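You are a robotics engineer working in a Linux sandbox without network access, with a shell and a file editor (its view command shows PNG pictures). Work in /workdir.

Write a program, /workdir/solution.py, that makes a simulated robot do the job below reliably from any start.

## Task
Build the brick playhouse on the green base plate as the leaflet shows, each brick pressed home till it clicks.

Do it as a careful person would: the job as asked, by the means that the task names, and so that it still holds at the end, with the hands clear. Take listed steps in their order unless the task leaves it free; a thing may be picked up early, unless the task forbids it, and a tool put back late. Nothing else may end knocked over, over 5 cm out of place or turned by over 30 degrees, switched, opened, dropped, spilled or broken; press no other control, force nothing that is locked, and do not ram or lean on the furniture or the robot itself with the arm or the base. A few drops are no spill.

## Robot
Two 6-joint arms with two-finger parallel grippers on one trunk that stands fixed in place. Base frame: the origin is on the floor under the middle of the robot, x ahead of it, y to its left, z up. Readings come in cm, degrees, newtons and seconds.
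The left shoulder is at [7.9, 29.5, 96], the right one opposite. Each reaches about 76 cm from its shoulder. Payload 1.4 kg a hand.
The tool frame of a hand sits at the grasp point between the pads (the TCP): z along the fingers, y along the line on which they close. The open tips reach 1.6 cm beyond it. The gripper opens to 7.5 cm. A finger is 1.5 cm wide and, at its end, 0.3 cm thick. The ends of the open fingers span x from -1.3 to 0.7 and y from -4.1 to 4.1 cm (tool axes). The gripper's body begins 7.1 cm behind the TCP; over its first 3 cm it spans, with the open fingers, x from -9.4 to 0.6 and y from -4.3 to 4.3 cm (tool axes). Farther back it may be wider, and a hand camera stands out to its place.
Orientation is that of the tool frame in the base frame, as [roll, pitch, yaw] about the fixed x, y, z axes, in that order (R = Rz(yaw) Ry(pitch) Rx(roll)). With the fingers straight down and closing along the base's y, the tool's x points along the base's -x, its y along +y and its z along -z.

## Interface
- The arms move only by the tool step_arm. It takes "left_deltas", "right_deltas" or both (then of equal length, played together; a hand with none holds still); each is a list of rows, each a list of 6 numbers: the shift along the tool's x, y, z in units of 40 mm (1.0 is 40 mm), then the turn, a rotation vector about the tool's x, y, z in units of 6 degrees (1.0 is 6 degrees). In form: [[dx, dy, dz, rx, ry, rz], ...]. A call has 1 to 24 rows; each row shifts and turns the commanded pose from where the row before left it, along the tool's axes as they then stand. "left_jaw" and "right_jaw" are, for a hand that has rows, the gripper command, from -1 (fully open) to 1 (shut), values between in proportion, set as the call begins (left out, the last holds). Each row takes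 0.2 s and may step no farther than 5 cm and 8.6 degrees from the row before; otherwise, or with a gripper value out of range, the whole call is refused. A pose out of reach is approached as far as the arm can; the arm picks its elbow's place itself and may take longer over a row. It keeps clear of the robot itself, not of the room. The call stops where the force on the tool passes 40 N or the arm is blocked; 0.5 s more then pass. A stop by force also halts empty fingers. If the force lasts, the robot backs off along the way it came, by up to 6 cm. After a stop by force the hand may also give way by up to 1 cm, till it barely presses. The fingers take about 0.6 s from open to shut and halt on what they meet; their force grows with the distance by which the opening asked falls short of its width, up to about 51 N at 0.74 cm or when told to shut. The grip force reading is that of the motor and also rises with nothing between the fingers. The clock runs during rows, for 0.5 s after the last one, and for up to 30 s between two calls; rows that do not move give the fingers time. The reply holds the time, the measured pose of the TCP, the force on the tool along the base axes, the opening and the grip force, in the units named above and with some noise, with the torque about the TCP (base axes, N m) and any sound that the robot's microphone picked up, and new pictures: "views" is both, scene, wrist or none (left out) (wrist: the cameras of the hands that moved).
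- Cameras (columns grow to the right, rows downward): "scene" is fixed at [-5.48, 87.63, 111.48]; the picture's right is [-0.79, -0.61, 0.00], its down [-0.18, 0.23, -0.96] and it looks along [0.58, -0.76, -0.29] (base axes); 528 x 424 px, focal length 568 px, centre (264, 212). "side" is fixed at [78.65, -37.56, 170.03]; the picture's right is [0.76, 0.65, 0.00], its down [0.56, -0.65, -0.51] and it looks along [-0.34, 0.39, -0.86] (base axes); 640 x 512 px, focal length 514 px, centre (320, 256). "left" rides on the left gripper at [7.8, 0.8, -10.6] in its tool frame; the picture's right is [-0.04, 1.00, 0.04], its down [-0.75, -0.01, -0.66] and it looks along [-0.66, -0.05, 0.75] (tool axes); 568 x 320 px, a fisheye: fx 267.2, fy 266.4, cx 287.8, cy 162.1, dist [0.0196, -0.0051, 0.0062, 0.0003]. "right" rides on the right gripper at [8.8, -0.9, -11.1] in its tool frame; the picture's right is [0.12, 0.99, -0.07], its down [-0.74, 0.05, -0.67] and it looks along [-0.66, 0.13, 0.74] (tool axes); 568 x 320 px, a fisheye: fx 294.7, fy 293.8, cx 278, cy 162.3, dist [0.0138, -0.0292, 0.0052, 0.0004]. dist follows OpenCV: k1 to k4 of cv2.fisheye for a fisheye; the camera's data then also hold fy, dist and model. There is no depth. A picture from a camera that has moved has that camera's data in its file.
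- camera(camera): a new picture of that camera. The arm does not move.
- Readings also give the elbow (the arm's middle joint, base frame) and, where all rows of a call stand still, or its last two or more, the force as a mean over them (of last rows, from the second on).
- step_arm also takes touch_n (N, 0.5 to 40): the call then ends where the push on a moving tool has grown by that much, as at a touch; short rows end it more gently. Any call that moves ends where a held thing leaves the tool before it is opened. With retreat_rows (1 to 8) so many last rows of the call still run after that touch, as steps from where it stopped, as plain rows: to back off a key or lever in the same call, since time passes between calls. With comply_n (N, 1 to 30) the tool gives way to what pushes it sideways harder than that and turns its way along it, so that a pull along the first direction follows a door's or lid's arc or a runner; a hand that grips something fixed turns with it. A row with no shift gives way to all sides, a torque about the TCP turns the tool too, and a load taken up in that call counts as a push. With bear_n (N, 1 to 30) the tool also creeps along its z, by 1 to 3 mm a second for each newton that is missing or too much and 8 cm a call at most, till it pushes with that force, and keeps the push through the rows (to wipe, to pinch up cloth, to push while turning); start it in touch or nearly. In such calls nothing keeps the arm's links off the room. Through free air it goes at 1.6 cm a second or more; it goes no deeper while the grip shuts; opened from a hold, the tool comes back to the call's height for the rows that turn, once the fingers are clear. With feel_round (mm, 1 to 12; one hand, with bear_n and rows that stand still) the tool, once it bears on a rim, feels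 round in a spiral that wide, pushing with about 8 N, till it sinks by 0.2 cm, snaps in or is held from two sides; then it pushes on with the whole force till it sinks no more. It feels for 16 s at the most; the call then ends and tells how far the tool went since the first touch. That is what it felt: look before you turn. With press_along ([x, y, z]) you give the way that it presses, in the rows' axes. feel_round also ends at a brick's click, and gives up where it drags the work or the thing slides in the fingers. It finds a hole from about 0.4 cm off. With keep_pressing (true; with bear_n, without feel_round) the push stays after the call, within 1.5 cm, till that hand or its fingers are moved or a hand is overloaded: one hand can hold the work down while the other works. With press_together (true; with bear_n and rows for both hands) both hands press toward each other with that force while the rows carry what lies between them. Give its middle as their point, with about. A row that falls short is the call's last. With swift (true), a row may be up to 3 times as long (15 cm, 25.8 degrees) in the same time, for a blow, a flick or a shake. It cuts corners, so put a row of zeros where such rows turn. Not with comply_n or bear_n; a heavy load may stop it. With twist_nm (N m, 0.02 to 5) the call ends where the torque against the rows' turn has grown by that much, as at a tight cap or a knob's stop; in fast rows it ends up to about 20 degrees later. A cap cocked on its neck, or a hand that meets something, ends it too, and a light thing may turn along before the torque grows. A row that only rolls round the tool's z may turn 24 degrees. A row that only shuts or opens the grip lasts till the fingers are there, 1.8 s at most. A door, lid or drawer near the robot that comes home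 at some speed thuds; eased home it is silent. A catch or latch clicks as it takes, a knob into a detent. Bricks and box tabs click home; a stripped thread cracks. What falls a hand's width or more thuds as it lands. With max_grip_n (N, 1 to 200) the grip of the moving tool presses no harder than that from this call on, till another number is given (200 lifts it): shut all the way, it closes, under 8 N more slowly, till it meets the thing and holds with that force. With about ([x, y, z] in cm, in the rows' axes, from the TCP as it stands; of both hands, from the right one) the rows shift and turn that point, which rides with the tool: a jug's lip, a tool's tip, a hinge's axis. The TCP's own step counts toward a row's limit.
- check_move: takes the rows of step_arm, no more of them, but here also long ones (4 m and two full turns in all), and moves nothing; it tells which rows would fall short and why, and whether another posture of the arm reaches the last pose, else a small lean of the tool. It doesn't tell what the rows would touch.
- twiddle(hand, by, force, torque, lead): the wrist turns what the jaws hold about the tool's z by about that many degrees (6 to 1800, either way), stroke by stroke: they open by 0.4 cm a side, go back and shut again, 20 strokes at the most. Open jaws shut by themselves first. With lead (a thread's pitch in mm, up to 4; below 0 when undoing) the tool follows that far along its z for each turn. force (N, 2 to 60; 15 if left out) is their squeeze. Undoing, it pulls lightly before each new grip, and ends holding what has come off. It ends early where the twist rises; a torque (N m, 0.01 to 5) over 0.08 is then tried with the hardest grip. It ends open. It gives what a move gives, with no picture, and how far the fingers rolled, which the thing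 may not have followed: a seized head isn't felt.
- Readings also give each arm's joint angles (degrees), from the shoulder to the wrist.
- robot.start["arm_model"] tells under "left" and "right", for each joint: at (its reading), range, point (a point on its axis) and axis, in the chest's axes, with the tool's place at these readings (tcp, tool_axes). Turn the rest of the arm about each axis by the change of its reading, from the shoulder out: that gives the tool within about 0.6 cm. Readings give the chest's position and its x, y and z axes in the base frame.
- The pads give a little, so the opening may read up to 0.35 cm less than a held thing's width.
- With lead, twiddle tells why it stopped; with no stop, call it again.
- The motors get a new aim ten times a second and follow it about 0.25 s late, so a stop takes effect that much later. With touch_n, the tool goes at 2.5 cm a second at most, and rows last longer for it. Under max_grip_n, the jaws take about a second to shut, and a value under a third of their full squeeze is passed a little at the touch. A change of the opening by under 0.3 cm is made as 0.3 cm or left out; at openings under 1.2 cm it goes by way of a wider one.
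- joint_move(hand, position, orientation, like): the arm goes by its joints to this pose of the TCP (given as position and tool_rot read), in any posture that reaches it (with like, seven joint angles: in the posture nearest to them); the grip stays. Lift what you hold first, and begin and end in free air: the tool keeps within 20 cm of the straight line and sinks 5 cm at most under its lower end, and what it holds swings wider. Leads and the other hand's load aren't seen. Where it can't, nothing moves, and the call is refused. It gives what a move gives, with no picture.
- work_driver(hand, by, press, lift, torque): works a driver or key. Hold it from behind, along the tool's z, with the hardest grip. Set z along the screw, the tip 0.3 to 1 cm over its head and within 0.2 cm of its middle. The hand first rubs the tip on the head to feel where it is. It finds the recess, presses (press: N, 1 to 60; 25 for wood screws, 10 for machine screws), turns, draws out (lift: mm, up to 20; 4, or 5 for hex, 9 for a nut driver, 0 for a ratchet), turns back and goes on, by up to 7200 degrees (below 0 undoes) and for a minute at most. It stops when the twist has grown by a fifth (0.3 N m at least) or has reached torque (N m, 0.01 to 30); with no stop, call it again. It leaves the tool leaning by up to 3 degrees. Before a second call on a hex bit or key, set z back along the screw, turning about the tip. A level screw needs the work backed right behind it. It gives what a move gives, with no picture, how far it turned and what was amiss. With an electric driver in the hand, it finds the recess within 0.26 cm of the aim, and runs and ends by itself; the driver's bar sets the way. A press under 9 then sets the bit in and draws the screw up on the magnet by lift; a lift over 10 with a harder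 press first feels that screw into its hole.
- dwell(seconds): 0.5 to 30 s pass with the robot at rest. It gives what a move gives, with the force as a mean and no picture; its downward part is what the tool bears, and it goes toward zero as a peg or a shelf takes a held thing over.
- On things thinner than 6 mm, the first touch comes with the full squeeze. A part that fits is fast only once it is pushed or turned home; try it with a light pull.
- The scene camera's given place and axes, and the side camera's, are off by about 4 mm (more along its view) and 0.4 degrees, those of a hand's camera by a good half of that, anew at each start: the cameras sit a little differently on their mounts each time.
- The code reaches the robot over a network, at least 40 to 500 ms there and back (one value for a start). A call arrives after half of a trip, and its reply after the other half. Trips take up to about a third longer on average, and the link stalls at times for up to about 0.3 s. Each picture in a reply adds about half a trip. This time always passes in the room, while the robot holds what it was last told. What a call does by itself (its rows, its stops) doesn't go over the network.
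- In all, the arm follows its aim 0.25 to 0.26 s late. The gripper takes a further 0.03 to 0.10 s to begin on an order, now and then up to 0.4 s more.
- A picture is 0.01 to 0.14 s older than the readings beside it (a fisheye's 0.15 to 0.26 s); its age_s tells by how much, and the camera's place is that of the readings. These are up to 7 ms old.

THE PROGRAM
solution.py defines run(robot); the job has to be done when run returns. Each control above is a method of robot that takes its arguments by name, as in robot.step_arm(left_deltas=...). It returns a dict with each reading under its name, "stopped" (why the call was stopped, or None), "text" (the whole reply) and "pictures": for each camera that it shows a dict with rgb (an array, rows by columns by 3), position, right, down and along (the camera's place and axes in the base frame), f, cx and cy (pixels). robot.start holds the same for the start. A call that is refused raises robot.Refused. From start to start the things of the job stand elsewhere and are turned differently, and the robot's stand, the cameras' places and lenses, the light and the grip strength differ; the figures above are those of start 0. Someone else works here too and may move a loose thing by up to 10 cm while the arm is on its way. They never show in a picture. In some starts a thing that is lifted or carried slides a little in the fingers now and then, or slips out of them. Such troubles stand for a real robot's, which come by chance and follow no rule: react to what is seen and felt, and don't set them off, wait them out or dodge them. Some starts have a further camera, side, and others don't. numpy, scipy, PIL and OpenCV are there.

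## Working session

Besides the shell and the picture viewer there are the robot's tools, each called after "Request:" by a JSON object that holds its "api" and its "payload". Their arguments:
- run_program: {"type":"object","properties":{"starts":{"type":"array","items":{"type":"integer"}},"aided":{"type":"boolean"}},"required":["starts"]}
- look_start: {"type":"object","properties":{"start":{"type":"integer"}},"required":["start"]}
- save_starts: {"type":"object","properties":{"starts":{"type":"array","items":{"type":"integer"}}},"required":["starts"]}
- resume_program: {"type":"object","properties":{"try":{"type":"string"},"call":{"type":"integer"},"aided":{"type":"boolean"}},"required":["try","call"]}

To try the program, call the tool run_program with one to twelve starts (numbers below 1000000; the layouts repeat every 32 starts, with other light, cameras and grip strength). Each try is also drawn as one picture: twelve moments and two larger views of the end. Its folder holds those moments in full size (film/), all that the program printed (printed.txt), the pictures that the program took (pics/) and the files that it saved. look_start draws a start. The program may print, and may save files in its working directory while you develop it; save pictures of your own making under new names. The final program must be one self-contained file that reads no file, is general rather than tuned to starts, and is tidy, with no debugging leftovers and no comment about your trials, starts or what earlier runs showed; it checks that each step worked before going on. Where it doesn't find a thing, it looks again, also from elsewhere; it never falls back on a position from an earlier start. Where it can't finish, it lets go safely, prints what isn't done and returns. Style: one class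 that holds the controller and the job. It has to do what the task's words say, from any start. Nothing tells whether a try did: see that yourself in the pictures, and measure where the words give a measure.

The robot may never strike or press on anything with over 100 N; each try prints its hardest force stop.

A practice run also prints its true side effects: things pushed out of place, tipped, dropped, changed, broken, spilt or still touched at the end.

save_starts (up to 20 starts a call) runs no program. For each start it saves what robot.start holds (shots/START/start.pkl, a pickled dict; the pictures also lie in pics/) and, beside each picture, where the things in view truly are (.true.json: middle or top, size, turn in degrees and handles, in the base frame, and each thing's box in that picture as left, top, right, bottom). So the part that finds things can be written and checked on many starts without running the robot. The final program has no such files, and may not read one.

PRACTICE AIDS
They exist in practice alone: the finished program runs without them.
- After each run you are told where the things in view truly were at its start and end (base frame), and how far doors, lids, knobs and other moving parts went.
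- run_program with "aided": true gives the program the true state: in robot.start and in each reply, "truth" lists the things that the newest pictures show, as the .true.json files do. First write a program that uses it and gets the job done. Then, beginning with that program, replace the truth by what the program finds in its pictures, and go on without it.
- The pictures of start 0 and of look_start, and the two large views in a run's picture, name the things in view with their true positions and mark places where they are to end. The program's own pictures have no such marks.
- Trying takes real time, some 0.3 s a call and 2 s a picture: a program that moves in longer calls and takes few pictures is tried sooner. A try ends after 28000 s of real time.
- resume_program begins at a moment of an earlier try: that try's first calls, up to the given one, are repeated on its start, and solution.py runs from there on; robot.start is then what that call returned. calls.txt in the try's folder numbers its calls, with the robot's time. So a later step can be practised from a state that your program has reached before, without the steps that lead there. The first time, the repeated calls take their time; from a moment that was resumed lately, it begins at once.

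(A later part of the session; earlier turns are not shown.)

View /workdir/runs/026_start190/film.png

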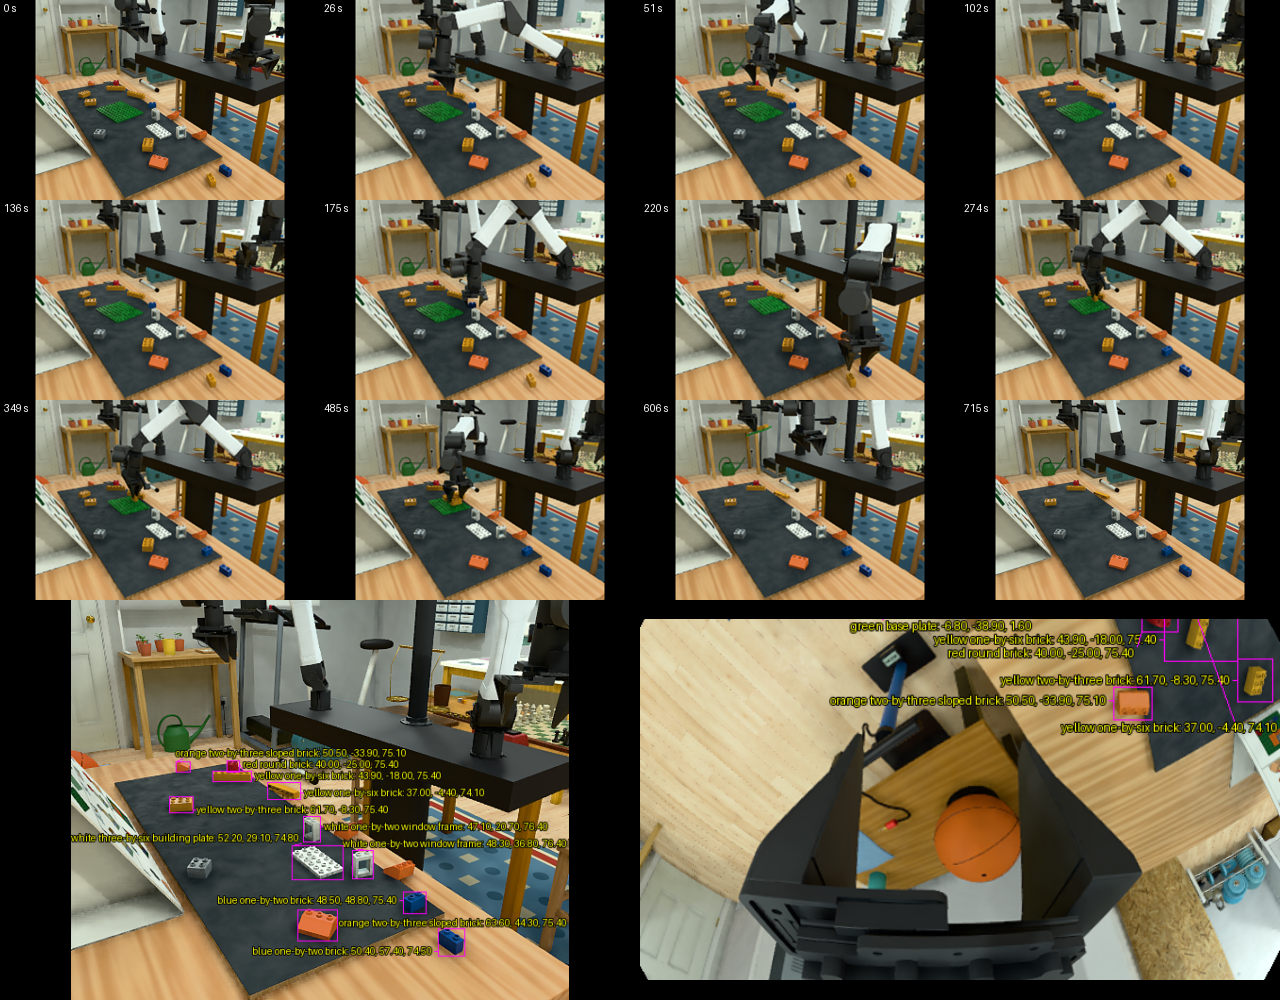

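```bash
cd /workdir; ls runs | tail -30; wc -l dev/src/*.py
```

```text
024_start110
024_start113
024_start115
024_start119
024_start125
024_start99
025_start128
025_start129
025_start130
025_start132
025_start135
025_start136
025_start145
025_start146
025_start147
025_start150
025_start154
025_start156
026_start169
026_start170
026_start171
026_start173
026_start175
026_start176
026_start180
026_start184
026_start185
026_start187
026_start190
026_start191
   192 dev/src/a_geom.py
   149 dev/src/b_parts.py
   208 dev/src/c_vision.py
   120 dev/src/d_find.py
   218 dev/src/e_bricks.py
    66 dev/src/f_plan.py
   133 dev/src/g_grips.py
   129 dev/src/k_moves.py
   161 dev/src/l_look.py
    89 dev/src/m_plan.py
   151 dev/src/n_hands.py
   157 dev/src/o_build.py
    99 dev/src/p_site.py
   112 dev/src/q_job.py
  1984 total
```

```bash
cd /workdir; ./sm '026*' | head -80; cat sm; cat hops; cat lg; cat dev/cl; cat dev/go.sh
```

```text
## 026_start169 {}
0@36:pD??S????????? <base plate has been moved|base plate has not come along|EXC KeyboardInterrupt()>
[121|35] END built 0 t 227.5 cpu 24 MB 462
## 026_start170 {}
6@189:pDp?p?p?p?p?p?p?pTDp?? <red round brick is not where it was|base plate is not where it was|red round brick (step 4), yellow 1x6 brick (step 4), yellow 1x6 brick (step>
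[331|88] END built 6 t 856.6 cpu 70 MB 434
## 026_start171 {}
17@601:pDp?p.......cE <dark grey 2x2 brick is not where it was>
[656|188] END built 18 t 1396.2 cpu 81 MB 498
## 026_start173 {}
0@97:p?p..Ech1 <yellow 1x2 brick is not where it was>  4@210:p............cE  9@342:p...................E  12@450:p..............cE
[641|209] END built 18 t 1380.3 cpu 91 MB 512
## 026_start175 {'yellow 2x3 brick': -1, 'orange slope': 1}
0@61:p?p...Ech1 <yellow 1x2 brick is not where it was>  2@135:p?p..E <yellow 2x3 brick is not where it was>  5@225:p.....................................................E?Dp......cE <blue 1x2 brick does not go onto its studs>  12@472:? <yellow 2x3 brick (step 7), orange slope (step 7), orange slope (step 7), or>
[561|205] END built 12 t 1489.0 cpu 100 MB 479
## 026_start176 {}
5@180:pDp...........Ech1  9@297:p..................................E?......E?p........Ech1 <white window does not go onto its studs|white window has not clicked>  10@423:p...................cE
[664|216] END built 18 t 1504.1 cpu 89 MB 456
## 026_start180 {}
4@161:p?p......cE <blue 1x2 brick is not where it was>
[502|145] END built 18 t 1112.8 cpu 59 MB 456
## 026_start184 {'orange slope': 4, 'yellow 1x2 brick': -1, 'yellow 2x3 brick': -3}
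0@63:? <yellow 1x2 brick (step 2), yellow 2x3 brick (step 2), yellow 2x3 brick (ste>
[144|56] END built 0 t 400.1 cpu 44 MB 480
## 026_start185 {}
11@291:??????????? <there is no way to bring white 3x6 plate to its seat|EXC KeyboardInterrupt()>
[295|89] END built 11 t 602.3 cpu 45 MB 508
## 026_start187 {}
2@85:p?p.....cE <yellow 2x3 brick is not where it was>
[494|138] END built 18 t 993.5 cpu 57 MB 456
## 026_start190 {'yellow 1x6 brick': -1}
0@95:p..........................E  3@228:p..........E?!T? <base plate is not where it was|grey tile (step 3), blue 1x2 brick (step 3), blue 1x2 brick (step 3), red r>
[292|102] END built 3 t 715.1 cpu 47 MB 458
## 026_start191 {}
0@36:pD?S <base plate has been moved>  11@330:p....Ec#h1
[524|146] END built 18 t 1159.3 cpu 65 MB 450
#!/usr/bin/env python3
"""sm runglob: one line per seat"""
import sys,glob,re
for d in sorted(glob.glob(f'/workdir/runs/{sys.argv[1]}')):
    try: T=open(d+'/log.txt').read()
    except OSError: continue
    print('##',d.split('/')[-1],*re.findall(r'survey (\{.*\})',T)); out=[]
    for blk in re.split(r'(?m)^(?=\[\d+\|\d+\] ===)',T)[1:]:
        m=re.match(r'\[(\d+)\|(\d+)\] === (\d+)',blk); s=''; tr=[]
        for l in blk.split('\n'):
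            for k,c in (('] pick','p'),('put down','D'),('seat [','.'),('engaged','E'),('heard click','c'),('heard pop','!'),('slid','S'),('stopped','#'),('thud','T')):
                if k in l: s+=c
            if 'trying again' in l or 'EXC' in l or 'letting go' in l or 'Giving' in l: s+='?'; tr.append(l.split(': ',1)[-1].replace('; trying again','').replace('the ','')[:75])
            if 'HOME' in l and int(l.split()[-1])>0: s+='h%s'%l.split()[-1]
        if len(sys.argv)>2 or tr or s.count('.')>9 or s.count('p')>2 or re.search('h[3-9]|T|#',s): out.append(f'{m[3]}@{m[1]}:{s}'+(' <'+'|'.join(dict.fromkeys(tr))[:260]+'>' if tr else ''))
    print('  '.join(out)); print(T.strip().split('\n')[-1])
#!/usr/bin/env python3
"""hops run:seat ...: aside x,y / height / rot for each landing picture"""
import sys,re,glob
for a in sys.argv[1:]:
    r,n=a.split(':'); T=open(glob.glob(f'/workdir/runs/{r}')[0]+'/log.txt').read()
    blk=[b for b in re.split(r'(?m)^(?=\[\d+\|\d+\] ===)',T)[1:] if re.match(r'\S+ === %s '%n,b)][-1]; out=[]
    for l in blk.split('\n'):
        m=re.match(r'\[\d+\|(\d+)\] +seat \[(.*?)\] aside \[(.*?)\] rot \[(.*?)\] Fz (\S+)',l)
        if m: z=float(m[2].split()[2]); x,y=map(float,m[3].split()); t=max(map(float,m[4].split()),key=abs); out.append(('P' if float(m[5])>12 else '')+'%d,%d/%d'%(100*x,100*y,100*z)+('r%.1f'%t if abs(t)>1 else '')); last=m[1]
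        elif 'heard' in l: out.append(l.split('heard ')[1])
    print(a,blk.split('\n')[0].split(' t ')[0][-22:],'pic<',last,':',' '.join(out))
#!/bin/sh
# lg run [grep -v pattern]
grep -v -E "${2:-held sc}" /workdir/runs/$1*/log.txt -h | cut -c1-260 | tr -s ' ' | sed 's/\([^0-9]\)0\./\1./g; s/stopped in row//; s/; the commanded pose is now the measured one/;=M/'
#!/usr/bin/env python3
"""cl run from to: calls"""
from dbg import *
for c in load(sys.argv[1],'calls'):
    if int(sys.argv[2])<=c['n']<=int(sys.argv[3]):
        h=c['hand']; r=c['reply']; a=c['aims'][-1] if len(c['aims']) else c['aim']
        print(c['n'],h[0],len(c['aims']),c['reading'][:3,3].round(1),'lag',(a-c['reading'])[:3,3].round(1),'sl %d'%(180-lean(a)),'gap',r[h+'_finger_gap'],'F',np.round(r[h+'_wrist_force']),'slack %.0f'%slack(h,c['aims'] if len(c['aims']) else a).min(),{k:round(v,2) for k,v in c['k'].items() if k=='gap' and v is not None} or '',r.get('heard') or '',(r['stopped'] or re.findall('.*out of reach.*',r['text'])) if not c['ok'] else '')
#!/bin/bash
# freezes the present source for a run
cd /workdir/dev && sh mk.sh && mkdir -p frozen && cp sol.py wrap.py dbg.py frozen/ && sed -i "s#sys.path.insert(0,'/workdir/dev')#pass#" frozen/dbg.py && rm -f STOP && cat > /workdir/solution.py <<'F'
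import sys; sys.path.insert(0,'/workdir/dev/frozen')
import sol, wrap
def run(robot):
    wrap.main(sol, robot)
F
```

```bash
cd /workdir; cat dev/src/k_moves.py dev/src/l_look.py
```

```text
# ---------------------------------------------------------------- the controller and the job

PARKED = {hand: shift(24, 50 * side, 101) @ turn(Z, 45 * side) @ FINGERS_DOWN for hand, side in SIDE.items()}
STILL = [0.0] * 6
SURE = 0.72                                      # the score above which a brick is taken as found


class Builder:
    """Finds the bricks with the hands' cameras and presses them onto the plate in the leaflet's order.

    A step that went wrong raises RuntimeError; whoever can try it another way catches that.
    """

    def __init__(self, robot):
        self.robot, self.reply, self.sounds = robot, robot.start, []
        self.aim = {hand: self.reading(hand) for hand in SIDE}
        self.mount = {hand: inv(self.reading(hand)) @ self.camera_reading(hand) for hand in SIDE}
        self.errors = {hand: np.zeros(len(ERROR_SPREAD)) for hand in SIDE}
        self.sightings, self.palette, self.parked = [], {}, set()
        self.plate = self.mat = self.held = None
        self.built, self.unpressed, self.loose, self.doubts = [], [], [], []
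        self.area = self.searched = None
        self.yaws = itertools.cycle((0, 50, -50, 20, 85, -85, -20))
        self.longer, self.keep_free, self.touches = {}, [], 0
        self.site, self.plate_lost, self.working = None, False, None
        self.attempt, self.failed, self.presses = None, [], 0

    # ------------------------------------------------------------ readings

    def reading(self, hand):
        pose = shift(self.reply[hand + '_position'])
        pose[:3, :3] = Rotation.from_euler('xyz', self.reply[hand + '_tool_rot'], degrees=True).as_matrix()
        return pose

    def camera_reading(self, hand):
        lens = self.reply['pictures'][hand]
        pose = shift(lens['position'])
        pose[:3, :3] = Rotation.from_matrix(np.transpose([lens['right'], lens['down'], lens['along']])).as_matrix()
        return pose

    def tool(self, hand):
        return true_pose(hand, self.reading(hand), self.errors[hand])

    def gap(self, hand):
        return self.reply[hand + '_finger_gap']

    def open_gap(self, hand):
        return None if self.held and self.held.hand == hand else FULL_GAP

    def house(self):
        return [] if self.plate is None else standing(self.plate, self.built + self.unpressed)

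    def carried(self):
        held = self.held
        return [Record(kind=held.kind, pose=self.tool(held.hand) @ held.pose)] if held else []

    # ------------------------------------------------------------ moving

    def play(self, hand, aims, stride=4.0, gap=None, pause=0, **options):
        """Leads the commanded pose through the aims. Tells whether the arm went all the way."""
        rows = rows_through([self.aim[hand], *aims], stride) + [STILL] * pause
        if gap is not None:
            options[hand + '_jaw'] = float(np.clip(1 - 2 * gap / FULL_GAP, -1, 1))
        self.parked.discard(hand)
        for first in range(0, len(rows), 24):
            self.reply = self.robot.step_arm(**{hand + '_deltas': rows[first:first + 24]}, **options)
            self.sounds += re.findall('click|pop', str(self.reply.get('heard')))
            if self.reply['stopped'] or 'out of reach' in self.reply['text']:
                self.aim[hand] = self.reading(hand)
                return False
        self.aim[hand] = aims[-1] if len(aims) else self.aim[hand]
        return True

    def follow(self, hand, poses, **options):
        """Moves the tool through true poses; it may end a little short of the last."""
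        if not self.play(hand, reading_for(hand, np.array(poses), self.errors[hand]), **options):
            if self.reply['stopped'] or norm((self.tool(hand) - poses[-1])[:3, 3]) > 1.5:
                raise RuntimeError(f'the {hand} arm was stopped: {self.reply["stopped"] or "out of reach"}')

    def settle(self, hand, goal, aside=0.06, upward=0.15):
        """Corrects the aim, against the joints' friction and sag, till the tool is at the goal."""
        wanted = reading_for(hand, goal, self.errors[hand])
        for _ in range(7):
            miss = (wanted - self.reading(hand))[:3] @ (0, 0, TIP, 1)
            if norm(miss[:2]) < aside and abs(miss[2]) < upward:
                break
            joints = joints_for(hand, np.array([self.aim[hand], wanted, self.reading(hand)]))
            aim = tool_pose(hand, joints[0] + 0.85 * (joints[1] - joints[2]))
            if norm((aim - wanted)[:3, 3]) > 2 or not self.play(hand, [aim], stride=0.3):
                break

    def push(self, hand, poses, point, forces, **options):
        """Has the tool, held at about each true pose, push with each force in turn at a point of its own."""
        readings = reading_for(hand, poses, self.errors[hand]).reshape(-1, 4, 4)
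        return self.play(hand, [pushing_aim(hand, reading, point, force)
                                for reading in readings for force in np.atleast_2d(forces)], **options)

    def clearance(self, points):
        return np.minimum(room_clearance(self.mat, points), part_clearance(self.house() + self.loose, points))

    def travel(self, hand, goal, gap=None):
        """Goes to a pose by the shortest way that keeps the hand and its load well clear of things."""
        if goal is not PARKED[hand]:
            self.park(OTHER[hand])
            self.working = hand
        points = hand_points(round(max(gap or 0, self.gap(hand))), 2)
        if self.held and self.held.hand == hand:
            points = np.vstack([points, apply(self.held.pose, self.held.kind.edges[::3, 0])])
        best = None
        for path in routes(hand, self.reading(hand), reading_for(hand, goal, self.errors[hand])):
            room = np.full(len(path), 3.0)
            if self.mat:
                room = self.clearance(apply(true_pose(hand, path, self.errors[hand]), points)).min(axis=1)
            cost = (norm(np.diff(path[:, :3, 3], axis=0)).sum() + 10 * (np.maximum(2.5 - room, 0) ** 2).sum()
                    + 1000 * max(min(room[0], room[-1], 1.2) - room.min(), 0))
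            if best is None or cost < best.cost:
                best = Record(cost=cost, path=path, room=room)
            if room.min() > 2.5:
                break
        if best.room.min() < min(best.room[0], best.room[-1], 0.5) - 0.3:
            raise RuntimeError(f'there is no clear way for the {hand} arm')
        self.follow(hand, true_pose(hand, best.path[1:], self.errors[hand]), gap=gap)

    def park(self, hand):
        if hand not in self.parked:
            self.travel(hand, PARKED[hand])
            self.parked.add(hand)

    # ------------------------------------------------------------ looking

    def picture(self, hand, loaded=False):
        """The last call's picture, or else a new one. Where it shows the plate, that tells of the arm's errors."""
        if hand not in self.reply['pictures']:
            self.play(hand, [], pause=1, views='wrist')
        view = make_view(self.reply['pictures'][hand], self.tool(hand),
                         self.mount[hand] @ nudge(self.errors[hand][7:]), self.gap(hand))
        view.hand, view.reading = hand, self.camera_reading(hand) @ inv(self.mount[hand])
        self.locate(view)
        pose, view.plate_studs = self.track_plate(view)
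        if self.plate is None and not view.plate_studs:
            return view
        view.plate = inv(view.pose) @ (pose if view.plate_studs else self.plate)
        if view.plate_studs >= 25 and not loaded:
            self.sightings.append(Record(hand=hand, reading=view.reading, mount=self.mount[hand], plate=view.plate,
                                         touches=self.touches))
            del self.sightings[25:-25]
            self.errors = arm_errors(self.sightings, self.errors)
            self.locate(view)
        pose = view.pose @ view.plate
        detail, central = detail_at(view, pose[:3, 3]), unit(view.plate[:3, 3])[2] > 0.85
        doubt = 5 if detail < 6 else 0 if detail > 8 and central else 2
        if view.plate_studs and (self.mat is None or norm((pose - self.plate)[:2, 3]) > doubt):
            self.plate = shift(pose[:3, 3]) @ turn(Z, heading(pose[:3, 0]))
            if self.mat:
                self.mat.pose[2, 3] += (pose[2, 3] - self.mat.pose[2, 3]) / (4 if self.palette else 2)
        return view

    def locate(self, view):
        errors = self.errors[view.hand]
        view.tool = true_pose(view.hand, view.reading, errors)
        view.pose = view.tool @ self.mount[view.hand] @ nudge(errors[7:])

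    def track_plate(self, view):
        """The plate's pose in a picture, and the number of its studs that were seen."""
        known = sum(sighting.hand == view.hand for sighting in self.sightings) >= 3
        spread = (0.6, 0.6, 0.4, 1, 1, 3) if known else (2, 2, 2, 4, 4, 5)
        if self.plate is None:
            return search_plate(view, SHOULDER[view.hand][2] - 21, 0, [], spread, [])
        blockers, enough = self.loose + self.carried() + standing(self.plate, self.unpressed)[1:], 6 if self.built else 12
        pose, studs = fit_plate(view, self.plate, self.built, spread, blockers, 0.55)
        if studs < enough and self.built and norm((view.tool - self.plate)[:2, 3]) < 8.5:
            guesses = shift(np.vstack([0 * Z, ring(0.7, 0, 6)])) @ self.plate
            pose, studs = fit_house(view, guesses, self.built, blockers, (0.5, 0.3))
        if studs >= enough:
            return pose, studs
        pose, studs = search_plate(view, self.mat.pose[2, 3] if self.mat else self.plate[2, 3],
                                   heading(self.plate[:3, 0]), self.built, spread, blockers)
        return pose, studs * (studs >= 20)

    def look_at(self, point, distance, yaw=0, hand=None):
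        """Takes a picture of a point from about that far, with the hand turned by about yaw."""
        hand = hand or ('left' if point[1] > 0 else 'right')
        pitches, rolls, yaws, stretch = grid(range(-20, 61, 10), (-20, 0, 20), range(-105, 106, 15),
                                             (0.85, 1, 1.15, 1.3, 1.5, 1.8, 2.2)).T
        poses = (turn(Z, heading(point - SHOULDER[hand])) @ turn(Y, -pitches) @ turn(X, rolls)
                 @ turn(Z, yaws) @ FINGERS_DOWN)
        cameras = poses @ self.mount[hand] @ turn(X, 15)
        poses = shift(point - cameras[:, :3, 3] - cameras[:, :3, 2] * (distance * stretch)[:, None]) @ poses
        cost = (3 * np.abs(stretch - 1) + ((180 - lean(cameras)) / 35) ** 2 + np.abs(yaws - yaw) / 40
                + np.hypot(pitches, 2 * rolls) / 60 + 4 * behind(BEAM, (poses @ self.mount[hand])[:, :3, 3], point, 2))
        usable = np.flatnonzero(slack(hand, reading_for(hand, poses, self.errors[hand], 1)) > 2)
        room = self.clearance(apply(poses[usable], hand_points(4, 2)))
        height = poses[usable, 2, 3] - self.mat.pose[2, 3]
        usable = usable[(room.min(axis=1) > 2.5) & (height > (6 if self.palette else 10))]
        if not len(usable):
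            raise RuntimeError(f'the {hand} hand cannot look there')
        self.travel(hand, poses[usable[cost[usable].argmin()]], self.open_gap(hand))
        return self.picture(hand)

    def find_plate(self):
        """Looks over the table from above the robot's edge of it till the plate is seen."""
        for (x, y, z, pitch), hand in itertools.product(
                ((30, 12, 98, 0), (34, 0, 96, 15), (34, 30, 96, 10), (24, 5, 98, -15), (44, 15, 96, 20)), SIDE):
            self.travel(hand, shift(x, y * SIDE[hand], z) @ turn(Y, -pitch) @ FINGERS_DOWN, self.open_gap(hand))
            view = self.picture(hand)
            if view.plate_studs >= 20:
                self.plate_lost = False
                return view
        raise LookupError('the base plate is not to be seen')

    def survey(self):
        """Learns the arms' errors from the plate, then maps the mat and the bricks on and round it."""
        views = [self.find_plate()]
        self.mat = Record(pose=shift(self.plate[:3, 3]), half=np.array([7, 70]))
        for hand in (views[0].hand, OTHER[views[0].hand]):
            for distance, yaw in ((28, 0), (22, 75), (20, 0), (22, -75), (30, -30), (25, 40), (33, 10), (25, -50)):
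                if sum(sighting.hand == hand for sighting in self.sightings) < 5:
                    views.append(self.look_at(self.plate[:3, 3], distance, yaw, hand))
        side = SIDE[views[-1].hand]
        for x, y in ((-0.8, 0.35), (-0.8, 0.9), (0.4, 0.85), (-0.8, -0.35), (-0.8, -0.9), (0.4, -0.85)):
            self.map_mat(views)
            views.append(self.look_at((self.mat.pose @ shift(*(self.mat.half * (x, y * side)), 0))[:3, 3], 27))
        self.map_mat(views)
        (depth, width), step = self.mat.half, 2.0
        self.area = apply(self.mat.pose, grid(np.arange(-depth - 5, depth, step), np.arange(-width - 12, width + 12, step), [1]))
        self.searched = np.zeros(len(self.area))
        self.palette = {hand: palette_of([view for view in views if view.hand == hand], self.mat) for hand in SIDE}
        for view in views[::-1]:
            self.scan(view)
        for _ in range(10):
            if all(len(self.sure(kind)) >= self.needed().count(kind.name) for kind in KINDS):
                break
            self.look_further(KINDS)
        return True

    def map_mat(self, views):
        for view in views:
            self.locate(view)
        self.mat = mat_in(views, up(self.mat.pose[2, 3] - self.plate[2, 3]) @ self.plate)

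    def needed(self):
        return [place.kind.name for place in HOUSE[len(self.built):]]

    def sure(self, kind, least=SURE):
        """The loose bricks of a kind that fit their pictures best, as many as are needed at the most."""
        parts = [part for part in self.loose if part.kind is kind and part.score > least]
        return sorted(parts, key=lambda part: -part.score)[:self.needed().count(kind.name)]

    def scan(self, view):
        """Brings the list of loose bricks up to date from a picture."""
        kinds, house = [kind for kind in KINDS if kind.name in self.needed()], standing(view.pose @ view.plate, self.built)
        self.loose = find_bricks(view, self.palette[view.hand], self.mat, house, self.carried(), self.loose, kinds)
        self.searched += np.minimum(detail_at(view, self.area) / 11, 1) ** 5 * in_sight(view, self.area, house[1:])

    def look_further(self, kinds):
        """Takes one more look: at a doubtful brick like those kinds, or else where least has been seen."""
        colours = {kind.colour for kind in kinds}
        doubtful = [part for part in self.loose if part.kind.colour in colours and not any(
            part is other for other in self.sure(part.kind))]
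        if not any(self.look_closer(part) for part in sorted(doubtful, key=lambda part: -part.score)):
            closeness = np.exp(-0.5 * (norm(self.area - self.area[:, None]) / 4) ** 2)
            least = (closeness @ np.sqrt(self.searched) / closeness.sum(axis=1)).argmin()
            self.searched += 0.3 * closeness[least]
            self.scan(self.look_at(self.area[least], 24, next(self.yaws)))

    def look_closer(self, part):
        """Takes a close look at a part, unless it has had two. Tells whether it did."""
        point = middle_of(part)
        looks = sum(norm(point - other) < 3 for other in self.doubts)
        if looks < 2:
            self.doubts.append(point)
            part.detail = 0
            self.scan(self.look_at(point, 20, (0, 60)[looks]))
        return looks < 2

    def miss(self, point):
        """Notes that a brick is no longer at a point, so that the search begins again round it."""
        self.searched = np.minimum(self.searched + 0.5, (norm(self.area - point) / 22) ** 3)
        self.doubts = []

    def find(self, kind):
        """The loose bricks of a kind, after a search if any are missing."""
        for looks in range(30):
            likely = self.sure(kind, max(SURE - 0.03 * looks, 0.55))
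            if len(likely) >= (self.needed().count(kind.name) if looks < 3 else 1):
                return likely
            self.look_further([kind])
        raise LookupError(f'no {kind.name} is to be found')
```

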